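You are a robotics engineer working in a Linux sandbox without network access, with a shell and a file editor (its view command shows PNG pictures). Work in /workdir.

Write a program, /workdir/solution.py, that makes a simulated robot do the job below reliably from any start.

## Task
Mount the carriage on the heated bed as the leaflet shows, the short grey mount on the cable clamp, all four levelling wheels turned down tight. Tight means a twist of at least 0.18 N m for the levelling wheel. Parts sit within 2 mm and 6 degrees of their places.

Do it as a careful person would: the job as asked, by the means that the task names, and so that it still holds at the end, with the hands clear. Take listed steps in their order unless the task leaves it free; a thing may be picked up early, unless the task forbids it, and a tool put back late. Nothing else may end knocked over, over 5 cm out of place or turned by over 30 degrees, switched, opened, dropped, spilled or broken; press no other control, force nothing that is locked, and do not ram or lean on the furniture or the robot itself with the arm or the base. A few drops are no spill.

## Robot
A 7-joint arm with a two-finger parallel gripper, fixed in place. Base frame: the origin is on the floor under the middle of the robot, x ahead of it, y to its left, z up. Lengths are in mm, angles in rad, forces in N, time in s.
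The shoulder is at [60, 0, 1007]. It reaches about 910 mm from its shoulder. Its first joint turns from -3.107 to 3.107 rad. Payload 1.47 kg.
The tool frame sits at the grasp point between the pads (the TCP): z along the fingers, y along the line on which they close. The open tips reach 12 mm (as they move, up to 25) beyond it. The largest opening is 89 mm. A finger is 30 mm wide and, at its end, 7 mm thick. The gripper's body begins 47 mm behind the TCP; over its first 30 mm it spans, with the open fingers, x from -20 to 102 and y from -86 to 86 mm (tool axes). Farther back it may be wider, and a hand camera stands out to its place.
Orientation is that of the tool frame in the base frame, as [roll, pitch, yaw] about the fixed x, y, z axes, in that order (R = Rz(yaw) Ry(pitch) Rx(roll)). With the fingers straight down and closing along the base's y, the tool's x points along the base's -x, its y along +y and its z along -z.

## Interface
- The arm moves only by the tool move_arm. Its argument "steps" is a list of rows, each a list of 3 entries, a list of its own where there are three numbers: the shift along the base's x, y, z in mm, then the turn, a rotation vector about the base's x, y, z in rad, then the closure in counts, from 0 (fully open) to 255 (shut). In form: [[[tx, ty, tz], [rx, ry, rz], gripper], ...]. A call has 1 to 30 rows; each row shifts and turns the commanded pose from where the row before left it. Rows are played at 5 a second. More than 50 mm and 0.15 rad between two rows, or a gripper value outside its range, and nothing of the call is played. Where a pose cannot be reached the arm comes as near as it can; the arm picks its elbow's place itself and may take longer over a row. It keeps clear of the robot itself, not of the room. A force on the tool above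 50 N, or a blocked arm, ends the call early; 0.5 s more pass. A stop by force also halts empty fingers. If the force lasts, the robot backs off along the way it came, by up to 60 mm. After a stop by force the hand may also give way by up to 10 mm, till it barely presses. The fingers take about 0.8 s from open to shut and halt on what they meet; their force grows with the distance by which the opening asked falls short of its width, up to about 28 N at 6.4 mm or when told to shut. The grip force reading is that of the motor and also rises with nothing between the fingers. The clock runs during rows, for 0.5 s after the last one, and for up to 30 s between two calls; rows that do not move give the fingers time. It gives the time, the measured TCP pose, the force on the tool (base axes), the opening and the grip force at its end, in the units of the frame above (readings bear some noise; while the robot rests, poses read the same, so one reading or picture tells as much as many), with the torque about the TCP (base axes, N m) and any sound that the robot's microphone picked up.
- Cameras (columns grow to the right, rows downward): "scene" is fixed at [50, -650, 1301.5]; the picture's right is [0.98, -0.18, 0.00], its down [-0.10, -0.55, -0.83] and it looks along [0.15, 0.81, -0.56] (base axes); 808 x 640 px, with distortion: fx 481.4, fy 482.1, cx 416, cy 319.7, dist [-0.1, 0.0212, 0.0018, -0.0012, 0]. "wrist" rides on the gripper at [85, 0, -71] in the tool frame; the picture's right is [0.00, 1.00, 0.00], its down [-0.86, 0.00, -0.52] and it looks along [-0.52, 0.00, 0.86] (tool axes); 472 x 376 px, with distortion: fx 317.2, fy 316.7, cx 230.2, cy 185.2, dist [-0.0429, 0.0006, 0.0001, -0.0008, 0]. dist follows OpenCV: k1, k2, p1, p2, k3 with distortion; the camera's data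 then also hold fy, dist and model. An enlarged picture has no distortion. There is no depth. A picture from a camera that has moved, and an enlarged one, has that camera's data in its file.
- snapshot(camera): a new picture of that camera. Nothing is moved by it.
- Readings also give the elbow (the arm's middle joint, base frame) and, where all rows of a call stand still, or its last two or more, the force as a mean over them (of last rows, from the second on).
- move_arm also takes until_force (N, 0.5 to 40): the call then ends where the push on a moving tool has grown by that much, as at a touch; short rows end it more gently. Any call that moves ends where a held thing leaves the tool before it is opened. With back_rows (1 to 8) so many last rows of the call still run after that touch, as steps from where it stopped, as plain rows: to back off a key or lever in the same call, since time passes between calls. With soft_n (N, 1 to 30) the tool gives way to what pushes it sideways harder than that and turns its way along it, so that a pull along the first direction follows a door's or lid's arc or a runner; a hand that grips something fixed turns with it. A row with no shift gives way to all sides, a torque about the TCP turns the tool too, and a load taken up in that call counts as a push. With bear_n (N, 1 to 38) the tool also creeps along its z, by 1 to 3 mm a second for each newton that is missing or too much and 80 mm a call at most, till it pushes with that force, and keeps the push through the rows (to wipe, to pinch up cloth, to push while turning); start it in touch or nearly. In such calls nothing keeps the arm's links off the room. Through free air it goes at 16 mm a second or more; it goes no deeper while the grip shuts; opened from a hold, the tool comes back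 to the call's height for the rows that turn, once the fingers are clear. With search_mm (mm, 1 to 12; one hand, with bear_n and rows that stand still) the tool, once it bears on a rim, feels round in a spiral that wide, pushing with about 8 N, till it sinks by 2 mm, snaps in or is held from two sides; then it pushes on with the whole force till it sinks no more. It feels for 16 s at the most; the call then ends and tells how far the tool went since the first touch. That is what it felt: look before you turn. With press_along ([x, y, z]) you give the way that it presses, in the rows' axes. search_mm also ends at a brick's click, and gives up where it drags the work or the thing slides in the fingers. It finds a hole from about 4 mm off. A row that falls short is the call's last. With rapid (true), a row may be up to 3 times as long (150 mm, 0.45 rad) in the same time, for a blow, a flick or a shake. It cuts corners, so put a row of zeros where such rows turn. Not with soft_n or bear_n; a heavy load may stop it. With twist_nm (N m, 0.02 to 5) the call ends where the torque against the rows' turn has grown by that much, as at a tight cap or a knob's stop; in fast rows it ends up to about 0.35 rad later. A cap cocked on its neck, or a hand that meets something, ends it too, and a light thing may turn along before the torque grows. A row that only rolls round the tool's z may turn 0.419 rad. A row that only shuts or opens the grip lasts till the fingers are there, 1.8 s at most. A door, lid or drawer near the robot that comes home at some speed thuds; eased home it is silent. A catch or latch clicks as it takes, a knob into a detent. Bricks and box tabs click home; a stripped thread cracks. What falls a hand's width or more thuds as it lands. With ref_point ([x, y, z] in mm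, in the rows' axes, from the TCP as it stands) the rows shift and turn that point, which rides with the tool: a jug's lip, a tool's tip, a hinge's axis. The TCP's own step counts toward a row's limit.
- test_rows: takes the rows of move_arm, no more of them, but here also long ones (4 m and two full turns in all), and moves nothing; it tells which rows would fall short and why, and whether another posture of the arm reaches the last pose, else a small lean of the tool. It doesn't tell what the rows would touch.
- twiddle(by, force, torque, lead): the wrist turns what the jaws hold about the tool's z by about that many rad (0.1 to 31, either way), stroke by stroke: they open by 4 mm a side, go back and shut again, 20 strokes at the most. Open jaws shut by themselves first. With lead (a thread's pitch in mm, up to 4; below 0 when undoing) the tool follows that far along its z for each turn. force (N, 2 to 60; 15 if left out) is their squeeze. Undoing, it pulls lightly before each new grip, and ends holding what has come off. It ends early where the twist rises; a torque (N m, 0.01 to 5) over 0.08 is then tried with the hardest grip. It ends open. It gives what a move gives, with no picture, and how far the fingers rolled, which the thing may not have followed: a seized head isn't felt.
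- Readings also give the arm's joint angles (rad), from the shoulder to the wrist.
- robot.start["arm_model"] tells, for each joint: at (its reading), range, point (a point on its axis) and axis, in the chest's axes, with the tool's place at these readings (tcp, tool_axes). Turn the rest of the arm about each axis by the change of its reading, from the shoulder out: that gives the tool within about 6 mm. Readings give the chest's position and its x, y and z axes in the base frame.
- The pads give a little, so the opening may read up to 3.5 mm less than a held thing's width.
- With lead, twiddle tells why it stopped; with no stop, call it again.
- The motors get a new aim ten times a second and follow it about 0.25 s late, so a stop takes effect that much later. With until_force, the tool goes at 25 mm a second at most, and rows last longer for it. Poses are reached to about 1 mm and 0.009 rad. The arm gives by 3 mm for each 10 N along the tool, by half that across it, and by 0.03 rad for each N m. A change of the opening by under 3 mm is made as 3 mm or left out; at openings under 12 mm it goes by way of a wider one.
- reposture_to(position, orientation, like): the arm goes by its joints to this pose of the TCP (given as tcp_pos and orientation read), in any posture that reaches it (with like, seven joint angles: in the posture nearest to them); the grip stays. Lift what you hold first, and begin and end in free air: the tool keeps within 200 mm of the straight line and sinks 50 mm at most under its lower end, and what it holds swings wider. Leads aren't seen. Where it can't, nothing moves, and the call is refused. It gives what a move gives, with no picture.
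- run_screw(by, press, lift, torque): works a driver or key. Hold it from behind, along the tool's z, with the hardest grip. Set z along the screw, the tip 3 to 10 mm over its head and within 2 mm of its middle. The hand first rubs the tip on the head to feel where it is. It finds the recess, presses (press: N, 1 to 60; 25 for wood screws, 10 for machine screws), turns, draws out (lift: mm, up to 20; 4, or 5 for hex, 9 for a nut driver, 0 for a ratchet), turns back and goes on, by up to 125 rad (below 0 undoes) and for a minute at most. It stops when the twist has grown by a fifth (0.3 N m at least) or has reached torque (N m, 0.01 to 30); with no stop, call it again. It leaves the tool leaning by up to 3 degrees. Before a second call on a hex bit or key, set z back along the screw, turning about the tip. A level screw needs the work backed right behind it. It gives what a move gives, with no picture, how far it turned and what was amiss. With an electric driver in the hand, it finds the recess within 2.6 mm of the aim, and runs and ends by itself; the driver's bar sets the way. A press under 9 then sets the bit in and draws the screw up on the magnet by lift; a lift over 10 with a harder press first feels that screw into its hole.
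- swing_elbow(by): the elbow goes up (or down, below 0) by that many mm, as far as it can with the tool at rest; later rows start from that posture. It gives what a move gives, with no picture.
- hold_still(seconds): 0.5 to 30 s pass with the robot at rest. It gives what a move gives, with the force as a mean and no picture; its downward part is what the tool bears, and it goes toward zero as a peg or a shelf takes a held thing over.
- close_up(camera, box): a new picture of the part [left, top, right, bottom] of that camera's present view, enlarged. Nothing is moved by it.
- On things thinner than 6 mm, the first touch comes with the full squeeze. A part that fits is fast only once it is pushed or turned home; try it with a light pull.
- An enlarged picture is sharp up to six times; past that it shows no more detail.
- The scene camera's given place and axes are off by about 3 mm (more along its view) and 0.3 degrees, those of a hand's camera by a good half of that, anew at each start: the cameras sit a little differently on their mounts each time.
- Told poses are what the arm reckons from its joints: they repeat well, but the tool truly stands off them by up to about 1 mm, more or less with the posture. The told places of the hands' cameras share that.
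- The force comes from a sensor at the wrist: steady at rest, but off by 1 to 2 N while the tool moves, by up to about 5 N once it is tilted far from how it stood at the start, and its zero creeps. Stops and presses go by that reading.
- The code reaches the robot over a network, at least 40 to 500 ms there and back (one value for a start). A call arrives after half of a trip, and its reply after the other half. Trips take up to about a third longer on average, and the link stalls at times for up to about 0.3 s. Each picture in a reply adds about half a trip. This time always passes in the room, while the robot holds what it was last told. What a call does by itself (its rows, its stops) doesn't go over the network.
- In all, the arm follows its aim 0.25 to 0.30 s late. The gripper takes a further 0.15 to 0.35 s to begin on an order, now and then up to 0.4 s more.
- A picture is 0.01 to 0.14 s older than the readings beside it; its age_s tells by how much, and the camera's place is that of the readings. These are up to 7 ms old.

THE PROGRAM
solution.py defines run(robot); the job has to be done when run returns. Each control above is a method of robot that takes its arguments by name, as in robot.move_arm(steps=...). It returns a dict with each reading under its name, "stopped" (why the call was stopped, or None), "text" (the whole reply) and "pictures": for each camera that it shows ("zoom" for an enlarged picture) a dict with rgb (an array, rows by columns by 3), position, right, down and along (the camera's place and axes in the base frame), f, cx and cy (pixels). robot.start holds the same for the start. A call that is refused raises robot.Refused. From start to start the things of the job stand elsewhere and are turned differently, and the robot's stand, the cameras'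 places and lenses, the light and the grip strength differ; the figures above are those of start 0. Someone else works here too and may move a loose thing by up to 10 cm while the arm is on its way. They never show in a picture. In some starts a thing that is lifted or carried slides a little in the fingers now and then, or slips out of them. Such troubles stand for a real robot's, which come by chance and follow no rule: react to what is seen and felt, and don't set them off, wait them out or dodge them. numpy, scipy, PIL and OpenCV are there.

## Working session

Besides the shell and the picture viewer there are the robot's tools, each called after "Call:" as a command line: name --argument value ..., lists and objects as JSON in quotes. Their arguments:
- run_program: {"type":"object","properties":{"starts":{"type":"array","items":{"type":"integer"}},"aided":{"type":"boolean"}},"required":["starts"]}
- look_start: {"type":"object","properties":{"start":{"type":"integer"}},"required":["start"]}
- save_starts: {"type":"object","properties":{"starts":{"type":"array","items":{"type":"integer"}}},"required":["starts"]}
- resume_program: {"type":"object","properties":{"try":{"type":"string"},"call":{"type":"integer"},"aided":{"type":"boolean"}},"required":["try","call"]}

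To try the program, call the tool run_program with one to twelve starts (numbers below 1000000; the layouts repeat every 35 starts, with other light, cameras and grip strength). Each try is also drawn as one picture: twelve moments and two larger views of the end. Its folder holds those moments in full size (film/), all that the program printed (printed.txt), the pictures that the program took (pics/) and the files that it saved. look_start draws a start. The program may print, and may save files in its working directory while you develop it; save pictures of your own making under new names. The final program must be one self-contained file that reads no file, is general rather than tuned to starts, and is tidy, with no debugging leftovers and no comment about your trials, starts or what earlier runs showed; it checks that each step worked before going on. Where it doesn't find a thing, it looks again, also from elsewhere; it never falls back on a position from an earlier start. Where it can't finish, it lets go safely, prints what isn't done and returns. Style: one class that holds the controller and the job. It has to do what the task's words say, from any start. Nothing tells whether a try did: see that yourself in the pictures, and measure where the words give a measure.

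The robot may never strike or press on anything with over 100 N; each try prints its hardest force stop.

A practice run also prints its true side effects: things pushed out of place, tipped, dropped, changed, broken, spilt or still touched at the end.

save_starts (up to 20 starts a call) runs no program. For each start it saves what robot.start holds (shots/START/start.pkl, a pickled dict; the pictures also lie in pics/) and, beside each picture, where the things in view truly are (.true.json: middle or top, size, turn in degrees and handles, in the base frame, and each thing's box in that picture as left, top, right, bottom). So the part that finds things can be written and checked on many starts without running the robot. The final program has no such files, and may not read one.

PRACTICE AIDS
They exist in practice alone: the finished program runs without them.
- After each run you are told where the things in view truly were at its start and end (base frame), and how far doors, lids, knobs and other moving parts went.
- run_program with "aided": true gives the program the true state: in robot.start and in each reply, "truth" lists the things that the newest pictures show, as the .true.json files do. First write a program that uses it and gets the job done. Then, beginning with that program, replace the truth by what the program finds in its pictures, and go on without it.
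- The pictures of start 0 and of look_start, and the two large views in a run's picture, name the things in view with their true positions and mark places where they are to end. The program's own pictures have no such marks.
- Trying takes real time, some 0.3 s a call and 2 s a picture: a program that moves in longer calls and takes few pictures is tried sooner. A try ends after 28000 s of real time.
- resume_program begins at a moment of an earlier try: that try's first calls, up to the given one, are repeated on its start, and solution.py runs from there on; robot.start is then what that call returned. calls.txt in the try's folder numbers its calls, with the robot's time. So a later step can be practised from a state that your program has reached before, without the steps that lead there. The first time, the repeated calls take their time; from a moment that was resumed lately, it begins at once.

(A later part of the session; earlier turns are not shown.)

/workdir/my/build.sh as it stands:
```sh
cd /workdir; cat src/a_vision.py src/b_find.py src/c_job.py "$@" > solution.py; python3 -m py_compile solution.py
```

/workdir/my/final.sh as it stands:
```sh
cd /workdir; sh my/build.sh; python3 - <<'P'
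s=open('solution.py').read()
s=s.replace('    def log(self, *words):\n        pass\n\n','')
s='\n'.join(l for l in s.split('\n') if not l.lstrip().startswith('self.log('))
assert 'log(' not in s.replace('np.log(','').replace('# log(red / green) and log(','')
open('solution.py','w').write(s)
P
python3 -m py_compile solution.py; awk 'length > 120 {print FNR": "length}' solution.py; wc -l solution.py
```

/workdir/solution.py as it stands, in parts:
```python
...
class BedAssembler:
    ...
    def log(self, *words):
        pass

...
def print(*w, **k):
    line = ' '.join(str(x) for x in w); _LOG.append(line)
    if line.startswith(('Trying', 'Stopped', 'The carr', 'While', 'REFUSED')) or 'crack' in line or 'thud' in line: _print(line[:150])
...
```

Call:
run_program --starts '[84,85,86,87,88,89,90,91,92,93,94,95]'

```text
start 84: the program ran to its end; ended at 1056 s after 663 calls; force stops 0; side effects: none; picture: runs/037_start84/film.png
truly, at the start (base frame, mm): cable clamp middle [522.0, 116.0, 746.0], turned 163.0 degrees; short bed mount middle [348.0, 340.0, 747.0], turned -61.0 degrees; tall bed mount middle [409.0, 541.0, 749.0], turned -165.0 degrees; tall bed mount middle [272.0, 328.0, 749.0], turned -133.0 degrees; tall bed mount middle [489.0, 577.0, 749.0], turned -50.0 degrees; bed carriage middle [695.0, 193.0, 751.0], turned 40.0 degrees; levelling wheel middle [382.0, 203.0, 746.0], turned -125.0 degrees; levelling wheel middle [328.0, 463.0, 746.0], turned 66.0 degrees; levelling wheel middle [476.0, 491.0, 746.0], turned 138.0 degrees; levelling wheel middle [384.0, 401.0, 746.0], turned -111.0 degrees; heated bed middle [516.0, 304.0, 766.0], turned -45.0 degrees
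truly, at the end (base frame, mm): cable clamp middle [520.0, 377.0, 760.0], turned -45.0 degrees; bed carriage middle [517.0, 304.0, 783.0], turned -45.0 degrees; levelling wheel middle [506.0, 390.0, 781.0], turned -84.0 degrees; levelling wheel middle [430.0, 314.0, 781.0], turned 144.0 degrees; levelling wheel middle [526.0, 218.0, 781.0], turned 163.0 degrees; levelling wheel middle [603.0, 294.0, 781.0], turned -55.0 degrees; heated bed middle [516.0, 304.0, 766.0], turned -45.0 degrees
The carriage is mounted and all four wheels are tight.

start 85: the program ran to its end; ended at 1016 s after 572 calls; force stops 0; side effects: none; picture: runs/037_start85/film.png
truly, at the start (base frame, mm): cable clamp middle [327.0, 371.0, 746.0], turned 72.0 degrees; short bed mount middle [620.0, 341.0, 747.0], turned -76.0 degrees; tall bed mount middle [369.0, 553.0, 749.0], turned -50.0 degrees; tall bed mount middle [312.0, 204.0, 749.0], turned 90.0 degrees; tall bed mount middle [190.0, 420.0, 749.0], turned 97.0 degrees; bed carriage middle [525.0, 84.0, 751.0], turned 61.0 degrees; levelling wheel middle [218.0, 333.0, 746.0], turned 138.0 degrees; levelling wheel middle [294.0, 520.0, 746.0], turned 72.0 degrees; levelling wheel middle [368.0, 146.0, 746.0], turned -27.0 degrees; levelling wheel middle [244.0, 250.0, 746.0], turned 135.0 degrees; heated bed middle [445.0, 304.0, 766.0], turned -45.0 degrees; folded teal t-shirt middle [723.0, -59.0, 771.0], turned -44.0 degrees; folded teal t-shirt middle [726.0, -50.0, 750.0], turned -46.0 degrees
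truly, at the end (base frame, mm): cable clamp middle [449.0, 377.0, 760.0], turned -45.0 degrees; bed carriage middle [446.0, 304.0, 783.0], turned 135.0 degrees; levelling wheel middle [435.0, 390.0, 781.0], turned 152.0 degrees; levelling wheel middle [359.0, 313.0, 781.0], turned 99.0 degrees; levelling wheel middle [456.0, 217.0, 781.0], turned -19.0 degrees; levelling wheel middle [532.0, 294.0, 781.0], turned -177.0 degrees; heated bed middle [446.0, 304.0, 766.0], turned -45.0 degrees; leaflet middle [693.0, 506.0, 873.0], turned -45.0 degrees
The carriage is mounted and all four wheels are tight.

start 86: the program ran to its end; ended at 954 s after 557 calls; force stops 0; side effects: none; picture: runs/037_start86/film.png
truly, at the start (base frame, mm): cable clamp middle [494.0, 82.0, 746.0], turned 96.0 degrees; short bed mount middle [171.0, 378.0, 747.0], turned -176.0 degrees; tall bed mount middle [286.0, 507.0, 749.0], turned 85.0 degrees; tall bed mount middle [375.0, 465.0, 749.0], turned 129.0 degrees; tall bed mount middle [237.0, 332.0, 749.0], turned -65.0 degrees; bed carriage middle [610.0, 161.0, 751.0], turned 37.0 degrees; levelling wheel middle [294.0, 248.0, 746.0], turned -53.0 degrees; levelling wheel middle [452.0, 552.0, 746.0], turned -37.0 degrees; levelling wheel middle [353.0, 169.0, 746.0], turned 91.0 degrees; levelling wheel middle [474.0, 469.0, 746.0], turned -58.0 degrees; heated bed middle [445.0, 304.0, 766.0], turned -45.0 degrees
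truly, at the end (base frame, mm): cable clamp middle [449.0, 376.0, 760.0], turned -45.0 degrees; short bed mount middle [436.0, 389.0, 764.0], turned 157.0 degrees; tall bed mount middle [359.0, 313.0, 763.0], turned -80.0 degrees; bed carriage middle [445.0, 304.0, 783.0], turned 135.0 degrees; levelling wheel middle [532.0, 294.0, 781.0], turned -50.0 degrees; levelling wheel middle [456.0, 217.0, 781.0], turned -139.0 degrees; levelling wheel middle [435.0, 390.0, 781.0], turned 138.0 degrees; levelling wheel middle [359.0, 313.0, 781.0], turned 171.0 degrees; heated bed middle [446.0, 303.0, 766.0], turned -45.0 degrees; leaflet middle [730.0, 492.0, 873.0], turned -43.0 degrees
The carriage is mounted and all four wheels are tight.

start 87: the program ran to its end; ended at 989 s after 571 calls; force stops 0; side effects: none; picture: runs/037_start87/film.png
truly, at the start (base frame, mm): cable clamp middle [330.0, -99.0, 746.0], turned 115.0 degrees; short bed mount middle [461.0, 165.0, 747.0], turned -87.0 degrees; tall bed mount middle [462.0, 109.0, 749.0], turned -169.0 degrees; tall bed mount middle [540.0, 118.0, 749.0], turned -35.0 degrees; tall bed mount middle [631.0, -126.0, 749.0], turned 12.0 degrees; bed carriage middle [593.0, -303.0, 751.0], turned 162.0 degrees; levelling wheel middle [320.0, -20.0, 746.0], turned 143.0 degrees; levelling wheel middle [586.0, 149.0, 746.0], turned -2.0 degrees; levelling wheel middle [348.0, 54.0, 746.0], turned 134.0 degrees; levelling wheel middle [358.0, 123.0, 746.0], turned 167.0 degrees; heated bed middle [480.0, -100.0, 766.0], turned -90.0 degrees
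truly, at the end (base frame, mm): cable clamp middle [534.0, -51.0, 760.0], turned -89.0 degrees; tall bed mount middle [534.0, -168.0, 763.0], turned 155.0 degrees; tall bed mount middle [427.0, -168.0, 763.0], turned -74.0 degrees; bed carriage middle [481.0, -100.0, 783.0], turned -90.0 degrees; levelling wheel middle [534.0, -32.0, 781.0], turned 176.0 degrees; levelling wheel middle [427.0, -169.0, 781.0], turned -60.0 degrees; levelling wheel middle [426.0, -33.0, 781.0], turned 170.0 degrees; levelling wheel middle [535.0, -168.0, 781.0], turned 136.0 degrees; heated bed middle [481.0, -100.0, 766.0], turned -90.0 degrees; leaflet middle [810.0, -67.0, 873.0], turned -89.0 degrees
The carriage is mounted and all four wheels are tight.

start 88: the program ran to its end; ended at 1142 s after 589 calls; force stops 0; side effects: none; picture: runs/037_start88/film.png
truly, at the start (base frame, mm): cable clamp middle [444.0, 177.0, 746.0], turned 25.0 degrees; short bed mount middle [307.0, 351.0, 747.0], turned -4.0 degrees; tall bed mount middle [388.0, 327.0, 749.0], turned 95.0 degrees; tall bed mount middle [449.0, 524.0, 749.0], turned -138.0 degrees; tall bed mount middle [678.0, 367.0, 749.0], turned -114.0 degrees; bed carriage middle [710.0, 115.0, 751.0], turned -52.0 degrees; levelling wheel middle [565.0, 443.0, 746.0], turned 59.0 degrees; levelling wheel middle [343.0, 436.0, 746.0], turned 46.0 degrees; levelling wheel middle [334.0, 289.0, 746.0], turned -127.0 degrees; levelling wheel middle [477.0, 426.0, 746.0], turned -93.0 degrees; heated bed middle [552.0, 269.0, 766.0], turned -45.0 degrees
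truly, at the end (base frame, mm): cable clamp middle [555.0, 342.0, 760.0], turned -45.0 degrees; short bed mount middle [542.0, 355.0, 764.0], turned -25.0 degrees; tall bed mount middle [466.0, 278.0, 763.0], turned -83.0 degrees; bed carriage middle [552.0, 269.0, 783.0], turned -45.0 degrees; levelling wheel middle [638.0, 259.0, 781.0], turned -94.0 degrees; levelling wheel middle [541.0, 355.0, 781.0], turned 57.0 degrees; levelling wheel middle [562.0, 182.0, 781.0], turned 144.0 degrees; levelling wheel middle [465.0, 278.0, 781.0], turned -91.0 degrees; heated bed middle [552.0, 269.0, 766.0], turned -45.0 degrees
Trying again: the levelling wheel is no longer where it was
The carriage is mounted and all four wheels are tight.

start 89: the program ran to its end; ended at 1056 s after 614 calls; force stops 0; side effects: none; picture: runs/037_start89/film.png
truly, at the start (base frame, mm): cable clamp middle [418.0, 216.0, 746.0], turned 80.0 degrees; short bed mount middle [361.0, 464.0, 747.0], turned 171.0 degrees; tall bed mount middle [478.0, 233.0, 749.0], turned -26.0 degrees; tall bed mount middle [550.0, 456.0, 749.0], turned -32.0 degrees; tall bed mount middle [285.0, 373.0, 749.0], turned 169.0 degrees; bed carriage middle [733.0, 154.0, 751.0], turned -138.0 degrees; levelling wheel middle [464.0, 442.0, 746.0], turned 73.0 degrees; levelling wheel middle [407.0, 314.0, 746.0], turned 32.0 degrees; levelling wheel middle [611.0, 588.0, 746.0], turned -45.0 degrees; levelling wheel middle [359.0, 373.0, 746.0], turned 58.0 degrees
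truly, at the end (base frame, mm): cable clamp middle [591.0, 377.0, 760.0], turned -45.0 degrees; tall bed mount middle [674.0, 295.0, 763.0], turned -29.0 degrees; tall bed mount middle [598.0, 218.0, 763.0], turned -51.0 degrees; tall bed mount middle [501.0, 314.0, 763.0], turned 150.0 degrees; bed carriage middle [587.0, 305.0, 783.0], turned 135.0 degrees; levelling wheel middle [674.0, 295.0, 781.0], turned 58.0 degrees; levelling wheel middle [598.0, 218.0, 781.0], turned 5.0 degrees; levelling wheel middle [501.0, 314.0, 781.0], turned 39.0 degrees; levelling wheel middle [577.0, 391.0, 781.0], turned 80.0 degrees; heated bed middle [587.0, 304.0, 766.0], turned -45.0 degrees
The carriage is mounted and all four wheels are tight.

start 90: the program ran to its end; ended at 1047 s after 611 calls; force stops 0; side effects: none; picture: runs/037_start90/film.png
truly, at the start (base frame, mm): cable clamp middle [651.0, 41.0, 746.0], turned 94.0 degrees; short bed mount middle [372.0, 245.0, 747.0], turned -68.0 degrees; tall bed mount middle [384.0, 458.0, 749.0], turned -8.0 degrees; tall bed mount middle [398.0, 520.0, 749.0], turned -118.0 degrees; tall bed mount middle [314.0, 490.0, 749.0], turned -154.0 degrees; bed carriage middle [768.0, 264.0, 751.0], turned -23.0 degrees; levelling wheel middle [448.0, 193.0, 746.0], turned 65.0 degrees; levelling wheel middle [463.0, 540.0, 746.0], turned 125.0 degrees; levelling wheel middle [508.0, 674.0, 746.0], turned -51.0 degrees; levelling wheel middle [387.0, 369.0, 746.0], turned -65.0 degrees; folded teal t-shirt middle [829.0, -23.0, 771.0], turned -44.0 degrees; folded teal t-shirt middle [832.0, -14.0, 750.0], turned -46.0 degrees; heated bed middle [552.0, 339.0, 766.0], turned -45.0 degrees
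truly, at the end (base frame, mm): cable clamp middle [554.0, 412.0, 760.0], turned -45.0 degrees; bed carriage middle [551.0, 339.0, 783.0], turned -45.0 degrees; levelling wheel middle [541.0, 425.0, 781.0], turned 117.0 degrees; levelling wheel middle [638.0, 330.0, 781.0], turned 61.0 degrees; levelling wheel middle [465.0, 348.0, 781.0], turned -6.0 degrees; levelling wheel middle [562.0, 253.0, 781.0], turned -145.0 degrees; heated bed middle [551.0, 339.0, 766.0], turned -45.0 degrees
Trying again: the cable clamp is no longer where it was
The carriage is mounted and all four wheels are tight.

start 91: the program ran to its end; ended at 1112 s after 654 calls; force stops 0; side effects: none; picture: runs/037_start91/film.png
truly, at the start (base frame, mm): cable clamp middle [548.0, 14.0, 746.0], turned 126.0 degrees; short bed mount middle [501.0, 450.0, 747.0], turned 24.0 degrees; tall bed mount middle [325.0, 240.0, 749.0], turned 141.0 degrees; tall bed mount middle [209.0, 469.0, 749.0], turned 21.0 degrees; bed carriage middle [604.0, 160.0, 751.0], turned -60.0 degrees; levelling wheel middle [447.0, 112.0, 746.0], turned -116.0 degrees; levelling wheel middle [329.0, 418.0, 746.0], turned 134.0 degrees; levelling wheel middle [188.0, 401.0, 746.0], turned -110.0 degrees; levelling wheel middle [351.0, 556.0, 746.0], turned -35.0 degrees; heated bed middle [445.0, 304.0, 766.0], turned -45.0 degrees; leaflet middle [723.0, 477.0, 873.0], turned -48.0 degrees
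truly, at the end (base frame, mm): cable clamp middle [449.0, 376.0, 760.0], turned -45.0 degrees; tall bed mount middle [533.0, 293.0, 763.0], turned 130.0 degrees; tall bed mount middle [456.0, 217.0, 763.0], turned 51.0 degrees; bed carriage middle [446.0, 304.0, 783.0], turned -45.0 degrees; levelling wheel middle [436.0, 390.0, 781.0], turned -43.0 degrees; levelling wheel middle [456.0, 217.0, 781.0], turned 179.0 degrees; levelling wheel middle [532.0, 293.0, 781.0], turned 8.0 degrees; levelling wheel middle [360.0, 313.0, 781.0], turned 16.0 degrees; heated bed middle [446.0, 303.0, 766.0], turned -45.0 degrees; leaflet middle [723.0, 477.0, 873.0], turned -48.0 degrees
The carriage is mounted and all four wheels are tight.

start 92: the program ran to its end; ended at 1003 s after 568 calls; force stops 0; side effects: none; picture: runs/037_start92/film.png
truly, at the start (base frame, mm): cable clamp middle [448.0, 80.0, 746.0], turned -19.0 degrees; short bed mount middle [474.0, 453.0, 747.0], turned -10.0 degrees; tall bed mount middle [541.0, 592.0, 749.0], turned 3.0 degrees; tall bed mount middle [267.0, 277.0, 749.0], turned 1.0 degrees; tall bed mount middle [475.0, 587.0, 749.0], turned 116.0 degrees; bed carriage middle [622.0, 107.0, 751.0], turned -58.0 degrees; levelling wheel middle [364.0, 460.0, 746.0], turned 88.0 degrees; levelling wheel middle [420.0, 398.0, 746.0], turned -176.0 degrees; levelling wheel middle [344.0, 260.0, 746.0], turned 86.0 degrees; levelling wheel middle [322.0, 406.0, 746.0], turned -120.0 degrees; heated bed middle [516.0, 304.0, 766.0], turned -45.0 degrees; leaflet middle [796.0, 456.0, 873.0], turned -47.0 degrees
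truly, at the end (base frame, mm): cable clamp middle [520.0, 376.0, 760.0], turned -45.0 degrees; short bed mount middle [507.0, 389.0, 764.0], turned -15.0 degrees; tall bed mount middle [430.0, 312.0, 763.0], turned 160.0 degrees; bed carriage middle [517.0, 304.0, 783.0], turned -45.0 degrees; levelling wheel middle [430.0, 313.0, 781.0], turned 67.0 degrees; levelling wheel middle [506.0, 389.0, 781.0], turned 149.0 degrees; levelling wheel middle [527.0, 217.0, 781.0], turned 33.0 degrees; levelling wheel middle [603.0, 293.0, 781.0], turned 179.0 degrees; heated bed middle [516.0, 303.0, 766.0], turned -45.0 degrees
The carriage is mounted and all four wheels are tight.

start 93: the program ran to its end; ended at 1091 s after 623 calls; force stops 0; side effects: none; picture: runs/037_start93/film.png
truly, at the start (base frame, mm): cable clamp middle [530.0, 186.0, 746.0], turned 133.0 degrees; short bed mount middle [400.0, 649.0, 747.0], turned -112.0 degrees; tall bed mount middle [465.0, 629.0, 749.0], turned -81.0 degrees; tall bed mount middle [382.0, 284.0, 749.0], turned -178.0 degrees; tall bed mount middle [303.0, 449.0, 749.0], turned 148.0 degrees; bed carriage middle [676.0, 203.0, 751.0], turned 39.0 degrees; levelling wheel middle [255.0, 474.0, 746.0], turned 12.0 degrees; levelling wheel middle [427.0, 495.0, 746.0], turned 62.0 degrees; levelling wheel middle [305.0, 354.0, 746.0], turned -18.0 degrees; levelling wheel middle [450.0, 190.0, 746.0], turned -137.0 degrees
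truly, at the end (base frame, mm): cable clamp middle [519.0, 447.0, 760.0], turned -44.0 degrees; tall bed mount middle [602.0, 365.0, 763.0], turned -59.0 degrees; tall bed mount middle [430.0, 384.0, 763.0], turned -169.0 degrees; tall bed mount middle [526.0, 288.0, 763.0], turned 120.0 degrees; bed carriage middle [516.0, 375.0, 783.0], turned 135.0 degrees; levelling wheel middle [526.0, 288.0, 781.0], turned -53.0 degrees; levelling wheel middle [602.0, 365.0, 781.0], turned 85.0 degrees; levelling wheel middle [430.0, 384.0, 781.0], turned 5.0 degrees; levelling wheel middle [506.0, 461.0, 781.0], turned -75.0 degrees; heated bed middle [516.0, 375.0, 766.0], turned -45.0 degrees
Trying again: the levelling wheel slipped out of the fingers
The carriage is mounted and all four wheels are tight.

start 94: the program ran to its end; ended at 1051 s after 598 calls; force stops 0; side effects: none; picture: runs/037_start94/film.png
truly, at the start (base frame, mm): cable clamp middle [534.0, 441.0, 746.0], turned -103.0 degrees; short bed mount middle [278.0, 213.0, 747.0], turned 100.0 degrees; tall bed mount middle [278.0, 520.0, 749.0], turned 135.0 degrees; tall bed mount middle [194.0, 383.0, 749.0], turned -144.0 degrees; tall bed mount middle [348.0, 439.0, 749.0], turned -116.0 degrees; bed carriage middle [619.0, 219.0, 751.0], turned 46.0 degrees; levelling wheel middle [449.0, 144.0, 746.0], turned -144.0 degrees; levelling wheel middle [153.0, 422.0, 746.0], turned 70.0 degrees; levelling wheel middle [476.0, 496.0, 746.0], turned 125.0 degrees; levelling wheel middle [343.0, 577.0, 746.0], turned 24.0 degrees; stepper driver middle [5.0, 694.0, 757.0], turned -45.0 degrees; heated bed middle [410.0, 339.0, 766.0], turned -45.0 degrees; memory stick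 middle [43.0, 729.0, 763.0], turned -45.0 degrees; stepper driver middle [-19.0, 718.0, 757.0], turned -45.0 degrees; relay middle [17.0, 755.0, 760.0], turned -45.0 degrees
truly, at the end (base frame, mm): cable clamp middle [414.0, 412.0, 760.0], turned -45.0 degrees; tall bed mount middle [497.0, 329.0, 763.0], turned 103.0 degrees; tall bed mount middle [421.0, 253.0, 763.0], turned -176.0 degrees; tall bed mount middle [324.0, 350.0, 763.0], turned -127.0 degrees; bed carriage middle [411.0, 339.0, 783.0], turned -45.0 degrees; levelling wheel middle [497.0, 330.0, 781.0], turned -98.0 degrees; levelling wheel middle [421.0, 253.0, 781.0], turned -34.0 degrees; levelling wheel middle [324.0, 349.0, 781.0], turned 63.0 degrees; levelling wheel middle [401.0, 426.0, 781.0], turned 23.0 degrees; heated bed middle [411.0, 339.0, 766.0], turned -45.0 degrees; leaflet middle [586.0, 610.0, 873.0], turned -45.0 degrees
Trying again: the tall mount is no longer where it was
Trying again: the levelling wheel slipped out of the fingers
The carriage is mounted and all four wheels are tight.

start 95: the program ran to its end; ended at 1194 s after 680 calls; force stops 0; side effects: none; picture: runs/037_start95/film.png
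truly, at the start (base frame, mm): cable clamp middle [412.0, 55.0, 746.0], turned -142.0 degrees; short bed mount middle [603.0, 303.0, 747.0], turned 113.0 degrees; tall bed mount middle [749.0, 213.0, 749.0], turned -9.0 degrees; tall bed mount middle [440.0, 385.0, 749.0], turned 95.0 degrees; tall bed mount middle [710.0, 294.0, 749.0], turned -166.0 degrees; bed carriage middle [509.0, -66.0, 751.0], turned 177.0 degrees; levelling wheel middle [403.0, 333.0, 746.0], turned -36.0 degrees; levelling wheel middle [507.0, 310.0, 746.0], turned 135.0 degrees; levelling wheel middle [416.0, 132.0, 746.0], turned -131.0 degrees; levelling wheel middle [667.0, 438.0, 746.0], turned -162.0 degrees
truly, at the end (base frame, mm): cable clamp middle [634.0, 199.0, 760.0], turned -89.0 degrees; short bed mount middle [633.0, 217.0, 764.0], turned 105.0 degrees; tall bed mount middle [526.0, 218.0, 763.0], turned -31.0 degrees; bed carriage middle [580.0, 150.0, 783.0], turned 90.0 degrees; levelling wheel middle [634.0, 81.0, 781.0], turned -9.0 degrees; levelling wheel middle [634.0, 217.0, 781.0], turned 162.0 degrees; levelling wheel middle [526.0, 218.0, 781.0], turned -25.0 degrees; levelling wheel middle [526.0, 82.0, 781.0], turned -136.0 degrees; heated bed middle [580.0, 150.0, 766.0], turned -90.0 degrees
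Trying again: the levelling wheel slipped out of the fingers
The carriage is mounted and all four wheels are tight.
```

```bash
cd /workdir; python3 - <<'P'
import re,glob
for f in sorted(glob.glob('runs/037*/log.txt')):
    t=open(f).read()
    out=[]
    for m in re.finditer(r'TIGHT \[([^\]]*)\]',t):
        v=[float(x) for x in m.group(1).split()]
        out.append((len(v),max(v)))
    sq=re.findall(r'square (\S+) (\S+)',t)
    tr=[float(x) for x in re.findall(r'track \[.*\] \S+ (\S+)',t)]
    print(f.split('/')[1],out,sq[-1],len(sq),'min track',min(tr),'searched',t.count('searched'),'pull',t.count(' pull '),'thud',t.count('thud'),'crack',t.count('crack'),'refused',t.count('REFUSED'))
P
sh my/final.sh; cmp solution.py my/final_v2.py && echo same
```

```text
037_start84 [(33, 0.31), (35, 0.33), (40, 0.36), (55, 0.29)] ('0.28', '0.12') 2 min track 0.79 searched 2 pull 0 thud 0 crack 0 refused 0
037_start85 [(23, 0.39), (26, 0.34), (33, 0.4), (22, 0.34)] ('0.95', '0.27') 2 min track 0.91 searched 1 pull 0 thud 0 crack 0 refused 0
037_start86 [(18, 0.4), (15, 0.42), (22, 0.35), (22, 0.45)] ('1.43', '0.18') 2 min track 0.75 searched 0 pull 0 thud 0 crack 0 refused 0
037_start87 [(24, 0.38), (24, 0.36), (32, 0.36), (31, 0.35)] ('0.86', '0.19') 2 min track 0.74 searched 0 pull 0 thud 0 crack 0 refused 0
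037_start88 [(15, 0.39), (14, 0.4), (22, 0.36), (23, 0.48)] ('0.69', '0.23') 2 min track 0.86 searched 2 pull 0 thud 0 crack 0 refused 0
037_start89 [(25, 0.34), (29, 0.31), (24, 0.31), (28, 0.35)] ('0.83', '0.28') 3 min track 0.73 searched 1 pull 0 thud 0 crack 0 refused 0
037_start90 [(21, 0.35), (16, 0.44), (20, 0.39), (16, 0.39)] ('1.2', '0.41') 2 min track 0.79 searched 2 pull 0 thud 0 crack 0 refused 0
037_start91 [(28, 0.33), (42, 0.29), (49, 0.27), (48, 0.34)] ('1.13', '-0.16') 2 min track 0.75 searched 1 pull 0 thud 0 crack 0 refused 0
037_start92 [(15, 0.34), (19, 0.39), (23, 0.4), (14, 0.35)] ('1.15', '0.08') 2 min track 0.84 searched 2 pull 0 thud 0 crack 0 refused 0
037_start93 [(21, 0.39), (19, 0.4), (25, 0.32), (13, 0.34)] ('0.48', '0.02') 2 min track 0.75 searched 2 pull 0 thud 0 crack 0 refused 0
037_start94 [(19, 0.34), (16, 0.41), (28, 0.32), (27, 0.35)] ('0.62', '0.17') 2 min track 0.85 searched 2 pull 0 thud 0 crack 0 refused 0
037_start95 [(34, 0.31), (36, 0.33), (45, 0.3), (46, 0.35)] ('1.04', '-0.08') 2 min track 0.73 searched 0 pull 0 thud 0 crack 0 refused 0
1682 solution.py
same
```

Call:
run_program --starts '[96,97,98,99,100,101,102,103,104,105,106,107]'

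```text
start 96: the program ran to its end; ended at 1113 s after 573 calls; force stops 0; side effects: none; picture: runs/038_start96/film.png
truly, at the start (base frame, mm): cable clamp middle [633.0, -150.0, 746.0], turned 51.0 degrees; short bed mount middle [607.0, 189.0, 747.0], turned 127.0 degrees; tall bed mount middle [312.0, -97.0, 749.0], turned -79.0 degrees; tall bed mount middle [330.0, -25.0, 749.0], turned -151.0 degrees; tall bed mount middle [411.0, 98.0, 749.0], turned 7.0 degrees; bed carriage middle [421.0, -296.0, 751.0], turned -15.0 degrees; levelling wheel middle [542.0, 159.0, 746.0], turned -66.0 degrees; levelling wheel middle [433.0, 150.0, 746.0], turned -141.0 degrees; levelling wheel middle [346.0, 124.0, 746.0], turned -96.0 degrees; levelling wheel middle [595.0, 61.0, 746.0], turned 58.0 degrees; heated bed middle [480.0, -100.0, 766.0], turned -90.0 degrees; leaflet middle [806.0, -14.0, 873.0], turned -97.0 degrees
truly, at the end (base frame, mm): cable clamp middle [535.0, -51.0, 760.0], turned -90.0 degrees; short bed mount middle [535.0, -33.0, 764.0], turned 107.0 degrees; tall bed mount middle [426.0, -32.0, 763.0], turned -61.0 degrees; bed carriage middle [481.0, -100.0, 783.0], turned 90.0 degrees; levelling wheel middle [427.0, -32.0, 781.0], turned -96.0 degrees; levelling wheel middle [426.0, -168.0, 781.0], turned 137.0 degrees; levelling wheel middle [535.0, -32.0, 781.0], turned -95.0 degrees; levelling wheel middle [534.0, -168.0, 781.0], turned 43.0 degrees; heated bed middle [481.0, -100.0, 766.0], turned -90.0 degrees; leaflet middle [806.0, -14.0, 873.0], turned -97.0 degrees
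The carriage is mounted and all four wheels are tight.

start 97: the program ran to its end; ended at 1227 s after 652 calls; force stops 0; side effects: none; picture: runs/038_start97/film.png
truly, at the start (base frame, mm): cable clamp middle [305.0, -119.0, 746.0], turned -120.0 degrees; short bed mount middle [516.0, 95.0, 747.0], turned 9.0 degrees; tall bed mount middle [595.0, 26.0, 749.0], turned 91.0 degrees; tall bed mount middle [439.0, 174.0, 749.0], turned 123.0 degrees; tall bed mount middle [609.0, -109.0, 749.0], turned 144.0 degrees; bed carriage middle [485.0, -318.0, 751.0], turned -24.0 degrees; levelling wheel middle [505.0, 154.0, 746.0], turned 47.0 degrees; levelling wheel middle [609.0, -181.0, 746.0], turned 158.0 degrees; levelling wheel middle [347.0, 57.0, 746.0], turned 62.0 degrees; levelling wheel middle [569.0, 158.0, 746.0], turned -87.0 degrees; stepper driver middle [444.0, 437.0, 757.0], turned -90.0 degrees; memory stick middle [496.0, 435.0, 763.0], turned -90.0 degrees; stepper driver middle [444.0, 471.0, 757.0], turned -90.0 degrees; relay middle [496.0, 472.0, 760.0], turned -90.0 degrees; stepper driver middle [444.0, 505.0, 757.0], turned -90.0 degrees; blue fuse middle [496.0, 505.0, 755.0], turned -90.0 degrees
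truly, at the end (base frame, mm): cable clamp middle [533.0, -50.0, 760.0], turned -89.0 degrees; short bed mount middle [533.0, -31.0, 764.0], turned -6.0 degrees; tall bed mount middle [425.0, -31.0, 763.0], turned 155.0 degrees; bed carriage middle [480.0, -100.0, 783.0], turned -90.0 degrees; levelling wheel middle [426.0, -168.0, 781.0], turned 11.0 degrees; levelling wheel middle [425.0, -32.0, 781.0], turned -121.0 degrees; levelling wheel middle [534.0, -167.0, 781.0], turned 134.0 degrees; levelling wheel middle [533.0, -31.0, 781.0], turned -73.0 degrees; heated bed middle [480.0, -99.0, 766.0], turned -90.0 degrees; leaflet middle [823.0, -153.0, 873.0], turned -87.0 degrees
Trying again: the levelling wheel slipped out of the fingers
The carriage is mounted and all four wheels are tight.

start 98: the program ran to its end; ended at 1180 s after 566 calls; force stops 0; side effects: none; picture: runs/038_start98/film.png
truly, at the start (base frame, mm): cable clamp middle [564.0, 41.0, 746.0], turned 106.0 degrees; short bed mount middle [601.0, 338.0, 747.0], turned -25.0 degrees; tall bed mount middle [421.0, 384.0, 749.0], turned 19.0 degrees; tall bed mount middle [662.0, 323.0, 749.0], turned 14.0 degrees; tall bed mount middle [460.0, 548.0, 749.0], turned 176.0 degrees; bed carriage middle [678.0, 119.0, 751.0], turned -42.0 degrees; levelling wheel middle [539.0, 443.0, 746.0], turned 55.0 degrees; levelling wheel middle [354.0, 205.0, 746.0], turned -102.0 degrees; levelling wheel middle [383.0, 109.0, 746.0], turned 113.0 degrees; levelling wheel middle [282.0, 286.0, 746.0], turned 58.0 degrees; stepper driver middle [111.0, 588.0, 757.0], turned -45.0 degrees; stepper driver middle [87.0, 612.0, 757.0], turned -45.0 degrees; memory stick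 middle [149.0, 623.0, 763.0], turned -45.0 degrees; stepper driver middle [63.0, 636.0, 757.0], turned -45.0 degrees; relay middle [123.0, 649.0, 760.0], turned -45.0 degrees; stepper driver middle [39.0, 660.0, 757.0], turned -45.0 degrees
truly, at the end (base frame, mm): cable clamp middle [519.0, 306.0, 760.0], turned -44.0 degrees; tall bed mount middle [602.0, 223.0, 763.0], turned -2.0 degrees; tall bed mount middle [429.0, 243.0, 763.0], turned 24.0 degrees; tall bed mount middle [526.0, 147.0, 763.0], turned 135.0 degrees; bed carriage middle [516.0, 234.0, 783.0], turned -45.0 degrees; levelling wheel middle [602.0, 223.0, 781.0], turned -67.0 degrees; levelling wheel middle [506.0, 320.0, 781.0], turned -75.0 degrees; levelling wheel middle [526.0, 147.0, 781.0], turned 108.0 degrees; levelling wheel middle [430.0, 243.0, 781.0], turned 58.0 degrees; heated bed middle [516.0, 233.0, 766.0], turned -45.0 degrees; leaflet middle [689.0, 514.0, 873.0], turned -48.0 degrees
The carriage is mounted and all four wheels are tight.

start 99: the program ran to its end; ended at 952 s after 540 calls; force stops 0; side effects: none; picture: runs/038_start99/film.png
truly, at the start (base frame, mm): cable clamp middle [496.0, 66.0, 746.0], turned 104.0 degrees; short bed mount middle [296.0, 403.0, 747.0], turned 96.0 degrees; tall bed mount middle [529.0, 466.0, 749.0], turned -95.0 degrees; tall bed mount middle [475.0, 487.0, 749.0], turned 111.0 degrees; tall bed mount middle [287.0, 286.0, 749.0], turned -151.0 degrees; bed carriage middle [648.0, 216.0, 751.0], turned 175.0 degrees; levelling wheel middle [471.0, 140.0, 746.0], turned -1.0 degrees; levelling wheel middle [391.0, 451.0, 746.0], turned 54.0 degrees; levelling wheel middle [237.0, 387.0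, 746.0], turned 151.0 degrees; levelling wheel middle [331.0, 147.0, 746.0], turned 48.0 degrees; heated bed middle [445.0, 304.0, 766.0], turned -45.0 degrees; memory stick middle [78.0, 694.0, 763.0], turned -45.0 degrees; stepper driver middle [40.0, 658.0, 757.0], turned -45.0 degrees; stepper driver middle [16.0, 682.0, 757.0], turned -45.0 degrees; relay middle [52.0, 720.0, 760.0], turned -45.0 degrees; leaflet middle [630.0, 607.0, 873.0], turned -46.0 degrees
truly, at the end (base frame, mm): cable clamp middle [449.0, 376.0, 760.0], turned -44.0 degrees; bed carriage middle [446.0, 304.0, 783.0], turned 135.0 degrees; levelling wheel middle [360.0, 313.0, 781.0], turned 58.0 degrees; levelling wheel middle [533.0, 294.0, 781.0], turned 51.0 degrees; levelling wheel middle [456.0, 217.0, 781.0], turned 67.0 degrees; levelling wheel middle [436.0, 390.0, 781.0], turned 91.0 degrees; heated bed middle [446.0, 304.0, 766.0], turned -45.0 degrees
The carriage is mounted and all four wheels are tight.

start 100: the program ran to its end; ended at 904 s after 543 calls; force stops 0; side effects: none; picture: runs/038_start100/film.png
truly, at the start (base frame, mm): cable clamp middle [479.0, 102.0, 746.0], turned -93.0 degrees; short bed mount middle [654.0, 394.0, 747.0], turned 11.0 degrees; tall bed mount middle [576.0, 427.0, 749.0], turned -113.0 degrees; tall bed mount middle [418.0, 502.0, 749.0], turned 86.0 degrees; tall bed mount middle [363.0, 497.0, 749.0], turned -99.0 degrees; bed carriage middle [633.0, 206.0, 751.0], turned 43.0 degrees; levelling wheel middle [257.0, 316.0, 746.0], turned 110.0 degrees; levelling wheel middle [425.0, 654.0, 746.0], turned -57.0 degrees; levelling wheel middle [405.0, 197.0, 746.0], turned 41.0 degrees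; levelling wheel middle [380.0, 568.0, 746.0], turned -71.0 degrees; heated bed middle [481.0, 339.0, 766.0], turned -45.0 degrees
truly, at the end (base frame, mm): cable clamp middle [484.0, 413.0, 760.0], turned -44.0 degrees; bed carriage middle [480.0, 340.0, 783.0], turned -45.0 degrees; levelling wheel middle [491.0, 254.0, 781.0], turned 35.0 degrees; levelling wheel middle [394.0, 350.0, 781.0], turned 27.0 degrees; levelling wheel middle [471.0, 426.0, 781.0], turned 97.0 degrees; levelling wheel middle [567.0, 330.0, 781.0], turned -116.0 degrees; heated bed middle [481.0, 340.0, 766.0], turned -45.0 degrees
The carriage is mounted and all four wheels are tight.

start 101: the program ran to its end; ended at 1186 s after 575 calls; force stops 0; side effects: none; picture: runs/038_start101/film.png
truly, at the start (base frame, mm): cable clamp middle [487.0, 52.0, 746.0], turned 66.0 degrees; short bed mount middle [667.0, 287.0, 747.0], turned 72.0 degrees; tall bed mount middle [387.0, 615.0, 749.0], turned -2.0 degrees; tall bed mount middle [569.0, 364.0, 749.0], turned -16.0 degrees; tall bed mount middle [431.0, 509.0, 749.0], turned -114.0 degrees; bed carriage middle [588.0, 159.0, 751.0], turned 81.0 degrees; levelling wheel middle [487.0, 640.0, 746.0], turned -52.0 degrees; levelling wheel middle [384.0, 452.0, 746.0], turned -6.0 degrees; levelling wheel middle [355.0, 190.0, 746.0], turned 23.0 degrees; levelling wheel middle [215.0, 392.0, 746.0], turned 79.0 degrees; heated bed middle [445.0, 304.0, 766.0], turned -45.0 degrees; folded teal t-shirt middle [723.0, -59.0, 771.0], turned -44.0 degrees; folded teal t-shirt middle [726.0, -50.0, 750.0], turned -46.0 degrees
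truly, at the end (base frame, mm): cable clamp middle [449.0, 377.0, 760.0], turned -44.0 degrees; tall bed mount middle [532.0, 294.0, 763.0], turned -29.0 degrees; tall bed mount middle [456.0, 218.0, 763.0], turned -25.0 degrees; tall bed mount middle [360.0, 315.0, 763.0], turned -126.0 degrees; bed carriage middle [445.0, 304.0, 783.0], turned 135.0 degrees; levelling wheel middle [436.0, 390.0, 781.0], turned -9.0 degrees; levelling wheel middle [532.0, 294.0, 781.0], turned -46.0 degrees; levelling wheel middle [456.0, 218.0, 781.0], turned 40.0 degrees; levelling wheel middle [360.0, 314.0, 781.0], turned 104.0 degrees; heated bed middle [446.0, 304.0, 766.0], turned -45.0 degrees; leaflet middle [720.0, 478.0, 873.0], turned -54.0 degrees
The carriage is mounted and all four wheels are tight.

start 102: the program ran to its end; ended at 1165 s after 583 calls; force stops 0; side effects: none; picture: runs/038_start102/film.png
truly, at the start (base frame, mm): cable clamp middle [496.0, 38.0, 746.0], turned 76.0 degrees; short bed mount middle [256.0, 340.0, 747.0], turned 29.0 degrees; tall bed mount middle [405.0, 465.0, 749.0], turned 41.0 degrees; tall bed mount middle [273.0, 288.0, 749.0], turned -153.0 degrees; tall bed mount middle [228.0, 237.0, 749.0], turned -3.0 degrees; bed carriage middle [645.0, 128.0, 751.0], turned 141.0 degrees; levelling wheel middle [387.0, 171.0, 746.0], turned -131.0 degrees; levelling wheel middle [433.0, 81.0, 746.0], turned -138.0 degrees; levelling wheel middle [316.0, 375.0, 746.0], turned -98.0 degrees; levelling wheel middle [613.0, 365.0, 746.0], turned -42.0 degrees; stepper driver middle [76.0, 623.0, 757.0], turned -45.0 degrees; stepper driver middle [52.0, 647.0, 757.0], turned -45.0 degrees; memory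 stick middle [114.0, 658.0, 763.0], turned -45.0 degrees; relay middle [88.0, 684.0, 760.0], turned -45.0 degrees; stepper driver middle [28.0, 671.0, 757.0], turned -45.0 degrees; stepper driver middle [4.0, 695.0, 757.0], turned -45.0 degrees
truly, at the end (base frame, mm): cable clamp middle [484.0, 342.0, 760.0], turned -44.0 degrees; bed carriage middle [481.0, 269.0, 783.0], turned 135.0 degrees; levelling wheel middle [491.0, 183.0, 781.0], turned -99.0 degrees; levelling wheel middle [470.0, 355.0, 781.0], turned -78.0 degrees; levelling wheel middle [567.0, 260.0, 781.0], turned -143.0 degrees; levelling wheel middle [395.0, 278.0, 781.0], turned -179.0 degrees; heated bed middle [481.0, 269.0, 766.0], turned -45.0 degrees; leaflet middle [734.0, 486.0, 873.0], turned -50.0 degrees
Trying again: the cable clamp is no longer where it was
Trying again: the levelling wheel does not sit on its screw
The carriage is mounted and all four wheels are tight.

start 103: the program ran to its end; ended at 1090 s after 637 calls; force stops 0; side effects: none; picture: runs/038_start103/film.png
truly, at the start (base frame, mm): cable clamp middle [306.0, 504.0, 746.0], turned 63.0 degrees; short bed mount middle [317.0, 424.0, 747.0], turned 113.0 degrees; tall bed mount middle [298.0, 359.0, 749.0], turned -155.0 degrees; tall bed mount middle [433.0, 630.0, 749.0], turned -137.0 degrees; tall bed mount middle [222.0, 390.0, 749.0], turned 77.0 degrees; bed carriage middle [607.0, 165.0, 751.0], turned -20.0 degrees; levelling wheel middle [488.0, 558.0, 746.0], turned -94.0 degrees; levelling wheel middle [397.0, 504.0, 746.0], turned 135.0 degrees; levelling wheel middle [380.0, 302.0, 746.0], turned 27.0 degrees; levelling wheel middle [244.0, 457.0, 746.0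], turned -34.0 degrees; folded teal t-shirt middle [794.0, 12.0, 771.0], turned -44.0 degrees; heated bed middle [516.0, 375.0, 766.0], turned -45.0 degrees; folded teal t-shirt middle [797.0, 21.0, 750.0], turned -46.0 degrees
truly, at the end (base frame, mm): cable clamp middle [520.0, 447.0, 760.0], turned -45.0 degrees; bed carriage middle [516.0, 375.0, 783.0], turned 135.0 degrees; levelling wheel middle [431.0, 384.0, 781.0], turned -111.0 degrees; levelling wheel middle [603.0, 364.0, 781.0], turned 165.0 degrees; levelling wheel middle [507.0, 461.0, 781.0], turned 74.0 degrees; levelling wheel middle [527.0, 288.0, 781.0], turned -57.0 degrees; heated bed middle [517.0, 374.0, 766.0], turned -45.0 degrees
Trying again: the tall mount is no longer where it was
The carriage is mounted and all four wheels are tight.

start 104: the program ran to its end; ended at 974 s after 605 calls; force stops 0; side effects: none; picture: runs/038_start104/film.png
truly, at the start (base frame, mm): cable clamp middle [712.0, 227.0, 746.0], turned 34.0 degrees; short bed mount middle [387.0, 339.0, 747.0], turned -129.0 degrees; tall bed mount middle [440.0, 336.0, 749.0], turned -1.0 degrees; tall bed mount middle [415.0, 383.0, 749.0], turned -116.0 degrees; tall bed mount middle [412.0, 524.0, 749.0], turned 159.0 degrees; bed carriage middle [837.0, 326.0, 751.0], turned -44.0 degrees; levelling wheel middle [349.0, 422.0, 746.0], turned 68.0 degrees; levelling wheel middle [583.0, 149.0, 746.0], turned -48.0 degrees; levelling wheel middle [474.0, 232.0, 746.0], turned 29.0 degrees; levelling wheel middle [490.0, 573.0, 746.0], turned 163.0 degrees
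truly, at the end (base frame, mm): cable clamp middle [591.0, 447.0, 760.0], turned -45.0 degrees; bed carriage middle [587.0, 375.0, 783.0], turned -45.0 degrees; levelling wheel middle [598.0, 288.0, 781.0], turned -3.0 degrees; levelling wheel middle [577.0, 460.0, 781.0], turned 16.0 degrees; levelling wheel middle [501.0, 384.0, 781.0], turned 136.0 degrees; levelling wheel middle [674.0, 365.0, 781.0], turned -180.0 degrees; heated bed middle [588.0, 374.0, 766.0], turned -45.0 degrees
Trying again: the carriage is no longer where it was
The carriage is mounted and all four wheels are tight.

start 105: the program ran to its end; ended at 975 s after 551 calls; force stops 0; side effects: none; picture: runs/038_start105/film.png
truly, at the start (base frame, mm): cable clamp middle [548.0, 9.0, 746.0], turned 180.0 degrees; short bed mount middle [439.0, 259.0, 747.0], turned 131.0 degrees; tall bed mount middle [353.0, 275.0, 749.0], turned 141.0 degrees; tall bed mount middle [502.0, 66.0, 749.0], turned -23.0 degrees; tall bed mount middle [427.0, 136.0, 749.0], turned 39.0 degrees; bed carriage middle [677.0, -20.0, 751.0], turned -134.0 degrees; levelling wheel middle [532.0, 417.0, 746.0], turned 62.0 degrees; levelling wheel middle [452.0, 369.0, 746.0], turned 150.0 degrees; levelling wheel middle [399.0, 227.0, 746.0], turned 135.0 degrees; levelling wheel middle [566.0, 496.0, 746.0], turned 126.0 degrees
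truly, at the end (base frame, mm): cable clamp middle [590.0, 307.0, 760.0], turned -45.0 degrees; short bed mount middle [577.0, 320.0, 764.0], turned 125.0 degrees; tall bed mount middle [501.0, 244.0, 763.0], turned 124.0 degrees; bed carriage middle [587.0, 233.0, 783.0], turned 134.0 degrees; levelling wheel middle [500.0, 245.0, 781.0], turned 34.0 degrees; levelling wheel middle [596.0, 148.0, 781.0], turned 84.0 degrees; levelling wheel middle [673.0, 223.0, 781.0], turned 110.0 degrees; levelling wheel middle [578.0, 321.0, 781.0], turned 22.0 degrees; heated bed middle [587.0, 234.0, 766.0], turned -46.0 degrees
The carriage is mounted and all four wheels are tight.

start 106: the program ran to its end; ended at 1051 s after 636 calls; force stops 0; side effects: none; picture: runs/038_start106/film.png
truly, at the start (base frame, mm): cable clamp middle [447.0, 283.0, 746.0], turned -7.0 degrees; short bed mount middle [506.0, 309.0, 747.0], turned -79.0 degrees; tall bed mount middle [482.0, 238.0, 749.0], turned 104.0 degrees; tall bed mount middle [560.0, 586.0, 749.0], turned 52.0 degrees; tall bed mount middle [311.0, 388.0, 749.0], turned -14.0 degrees; bed carriage middle [741.0, 83.0, 751.0], turned -150.0 degrees; levelling wheel middle [570.0, 465.0, 746.0], turned -148.0 degrees; levelling wheel middle [582.0, 156.0, 746.0], turned 137.0 degrees; levelling wheel middle [491.0, 385.0, 746.0], turned 150.0 degrees; levelling wheel middle [624.0, 503.0, 746.0], turned -106.0 degrees; heated bed middle [658.0, 304.0, 766.0], turned -45.0 degrees
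truly, at the end (base frame, mm): cable clamp middle [661.0, 379.0, 760.0], turned -45.0 degrees; short bed mount middle [648.0, 391.0, 764.0], turned -110.0 degrees; tall bed mount middle [667.0, 219.0, 763.0], turned 92.0 degrees; tall bed mount middle [572.0, 315.0, 763.0], turned 44.0 degrees; tall bed mount middle [744.0, 295.0, 763.0], turned -45.0 degrees; bed carriage middle [657.0, 306.0, 783.0], turned 135.0 degrees; levelling wheel middle [571.0, 316.0, 781.0], turned -142.0 degrees; levelling wheel middle [648.0, 392.0, 781.0], turned -171.0 degrees; levelling wheel middle [667.0, 219.0, 781.0], turned -42.0 degrees; levelling wheel middle [744.0, 295.0, 781.0], turned -175.0 degrees; heated bed middle [658.0, 305.0, 766.0], turned -45.0 degrees
Trying again: the cable clamp is no longer where it was
The carriage is mounted and all four wheels are tight.

start 107: the program ran to its end; ended at 1146 s after 679 calls; force stops 0; side effects: none; picture: runs/038_start107/film.png
truly, at the start (base frame, mm): cable clamp middle [495.0, 108.0, 746.0], turned -100.0 degrees; short bed mount middle [382.0, 474.0, 747.0], turned -153.0 degrees; tall bed mount middle [296.0, 356.0, 749.0], turned -20.0 degrees; tall bed mount middle [416.0, 160.0, 749.0], turned -156.0 degrees; tall bed mount middle [432.0, 202.0, 749.0], turned 108.0 degrees; bed carriage middle [696.0, 158.0, 751.0], turned 57.0 degrees; levelling wheel middle [483.0, 620.0, 746.0], turned 28.0 degrees; levelling wheel middle [298.0, 277.0, 746.0], turned -126.0 degrees; levelling wheel middle [470.0, 456.0, 746.0], turned -125.0 degrees; levelling wheel middle [392.0, 538.0, 746.0], turned 110.0 degrees; heated bed middle [516.0, 304.0, 766.0], turned -45.0 degrees; memory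 stick middle [149.0, 694.0, 763.0], turned -45.0 degrees
truly, at the end (base frame, mm): cable clamp middle [519.0, 377.0, 760.0], turned -45.0 degrees; tall bed mount middle [429.0, 314.0, 763.0], turned -36.0 degrees; tall bed mount middle [525.0, 217.0, 763.0], turned -160.0 degrees; bed carriage middle [516.0, 304.0, 783.0], turned 135.0 degrees; levelling wheel middle [429.0, 314.0, 781.0], turned 113.0 degrees; levelling wheel middle [525.0, 218.0, 781.0], turned -40.0 degrees; levelling wheel middle [602.0, 294.0, 781.0], turned -111.0 degrees; levelling wheel middle [506.0, 390.0, 781.0], turned 124.0 degrees; heated bed middle [515.0, 304.0, 766.0], turned -45.0 degrees
Trying again: the tall mount is no longer where it was
The carriage is mounted and all four wheels are tight.
```

```bash
cd /workdir; python3 - <<'P'
import numpy as np
# end places from the reply: bed (x,y,yaw), carriage, four wheels
E={96:((481,-100,-90),(481,-100),[(427,-32),(426,-168),(535,-32),(534,-168)]),
97:((480,-99,-90),(480,-100),[(426,-168),(425,-32),(534,-167),(533,-31)]),
98:((516,233,-45),(516,234),[(602,223),(506,320),(526,147),(430,243)]),
99:((446,304,-45),(446,304),[(360,313),(533,294),(456,217),(436,390)]),
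100:((481,340,-45),(480,340),[(491,254),(394,350),(471,426),(567,330)]),
101:((446,304,-45),(445,304),[(436,390),(532,294),(456,218),(360,314)]),
102:((481,269,-45),(481,269),[(491,183),(470,355),(567,260),(395,278)]),
103:((517,374,-45),(516,375),[(431,384),(603,364),(507,461),(527,288)]),
104:((588,374,-45),(587,375),[(598,288),(577,460),(501,384),(674,365)]),
105:((587,234,-45.6),(587,233),[(500,245),(596,148),(673,223),(578,321)]),
106:((658,305,-45),(657,306),[(571,316),(648,392),(667,219),(744,295)]),
107:((515,304,-45),(516,304),[(429,314),(525,218),(602,294),(506,390)])}
S=np.array([[-68,54],[-68,-54],[68,-54],[68,54.]])
for k,(b,c,w) in E.items():
    a=np.radians(b[2]);R=np.array([[np.cos(a),-np.sin(a)],[np.sin(a),np.cos(a)]])
    n=S@R.T+b[:2]
    print(k,'carriage %.1f'%np.hypot(*np.subtract(c,b[:2])),'wheels',[round(float(np.linalg.norm(n-p,axis=1).min()),1) for p in w])
P
ls runs/038_start102/pics | grep png | tr '\n' ' ' | cut -c1-3500
```

```text
96 carriage 0.0 wheels [0.0, 1.0, 0.0, 1.0]
97 carriage 1.0 wheels [1.0, 1.4, 0.0, 1.0]
98 carriage 1.0 wheels [0.3, 0.7, 0.3, 0.3]
99 carriage 0.0 wheels [0.9, 0.7, 0.7, 0.3]
100 carriage 1.0 wheels [0.3, 0.7, 0.3, 0.3]
101 carriage 1.0 wheels [0.3, 0.3, 0.3, 0.3]
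102 carriage 0.0 wheels [0.3, 1.1, 0.9, 0.9]
103 carriage 1.4 wheels [0.3, 0.3, 0.7, 0.3]
104 carriage 1.4 wheels [0.3, 1.1, 0.7, 0.9]
105 carriage 1.0 wheels [0.9, 0.4, 0.3, 0.6]
106 carriage 1.4 wheels [1.3, 0.7, 0.9, 0.3]
107 carriage 1.0 wheels [0.3, 0.3, 0.7, 0.9]
000_scene.png 000_wrist.png 005_wrist.png 006_zoom.png 009_wrist.png 011_wrist.png 014_wrist.png 016_wrist.png 019_wrist.png 021_wrist.png 024_wrist.png 027_wrist.png 030_wrist.png 034_zoom.png 035_zoom.png 036_zoom.png 037_zoom.png 040_zoom.png 041_zoom.png 042_zoom.png 043_zoom.png 046_zoom.png 047_zoom.png 048_zoom.png 049_zoom.png 052_zoom.png 053_zoom.png 054_zoom.png 055_zoom.png 064_wrist.png 065_zoom.png 069_zoom.png 075_wrist.png 076_zoom.png 080_zoom.png 085_zoom.png 089_zoom.png 090_zoom.png 096_zoom.png 097_zoom.png 101_wrist.png 102_zoom.png 105_zoom.png 110_zoom.png 112_zoom.png 113_zoom.png 125_zoom.png 126_zoom.png 129_wrist.png 130_zoom.png 134_zoom.png 138_zoom.png 141_zoom.png 142_zoom.png 152_zoom.png 153_zoom.png 156_wrist.png 157_zoom.png 161_zoom.png 168_zoom.png 171_zoom.png 172_zoom.png 181_zoom.png 182_zoom.png 185_wrist.png 186_zoom.png 189_zoom.png 194_zoom.png 196_zoom.png 197_zoom.png 206_zoom.png 207_zoom.png 212_wrist.png 213_zoom.png 215_wrist.png 216_zoom.png 219_wrist.png 220_zoom.png 222_zoom.png 227_zoom.png 229_zoom.png 230_zoom.png 237_zoom.png 238_zoom.png 241_wrist.png 242_zoom.png 246_zoom.png 251_zoom.png 253_zoom.png 254_zoom.png 263_zoom.png 270_zoom.png 276_zoom.png 282_zoom.png 291_zoom.png 298_zoom.png 304_zoom.png 315_zoom.png 332_zoom.png 333_zoom.png 336_wrist.png 337_zoom.png 341_zoom.png 345_zoom.png 348_zoom.png 349_zoom.png 358_zoom.png 364_zoom.png 370_zoom.png 377_zoom.png 384_zoom.png 389_zoom.png 394_zoom.png 411_zoom.png 415_zoom.png 416_zoom.png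 419_zoom.png 437_zoom.png 438_zoom.png 441_wrist.png 442_zoom.png 445_zoom.png 450_zoom.png 452_zoom.png 453_zoom.png 463_zoom.png 469_zoom.png 474_zoom.png 480_zoom.png 487_zoom.png 494_zoom.png 499_zoom.png 517_zoom.png 528_zoom.png 529_zoom.png 532_wrist.png 533_zoom.png 536_zoom.png 540_zoom.png 543_zoom.png 544_zoom.png 558_zoom.png 565_zoom.png 571_zoom.png 576_zoom.png 581_zoom.png 586_zoom.png 592_zoom.png 610_zoom.png 621_zoom.png 622_zoom.png 626_zoom.png 636_zoom.png 
```

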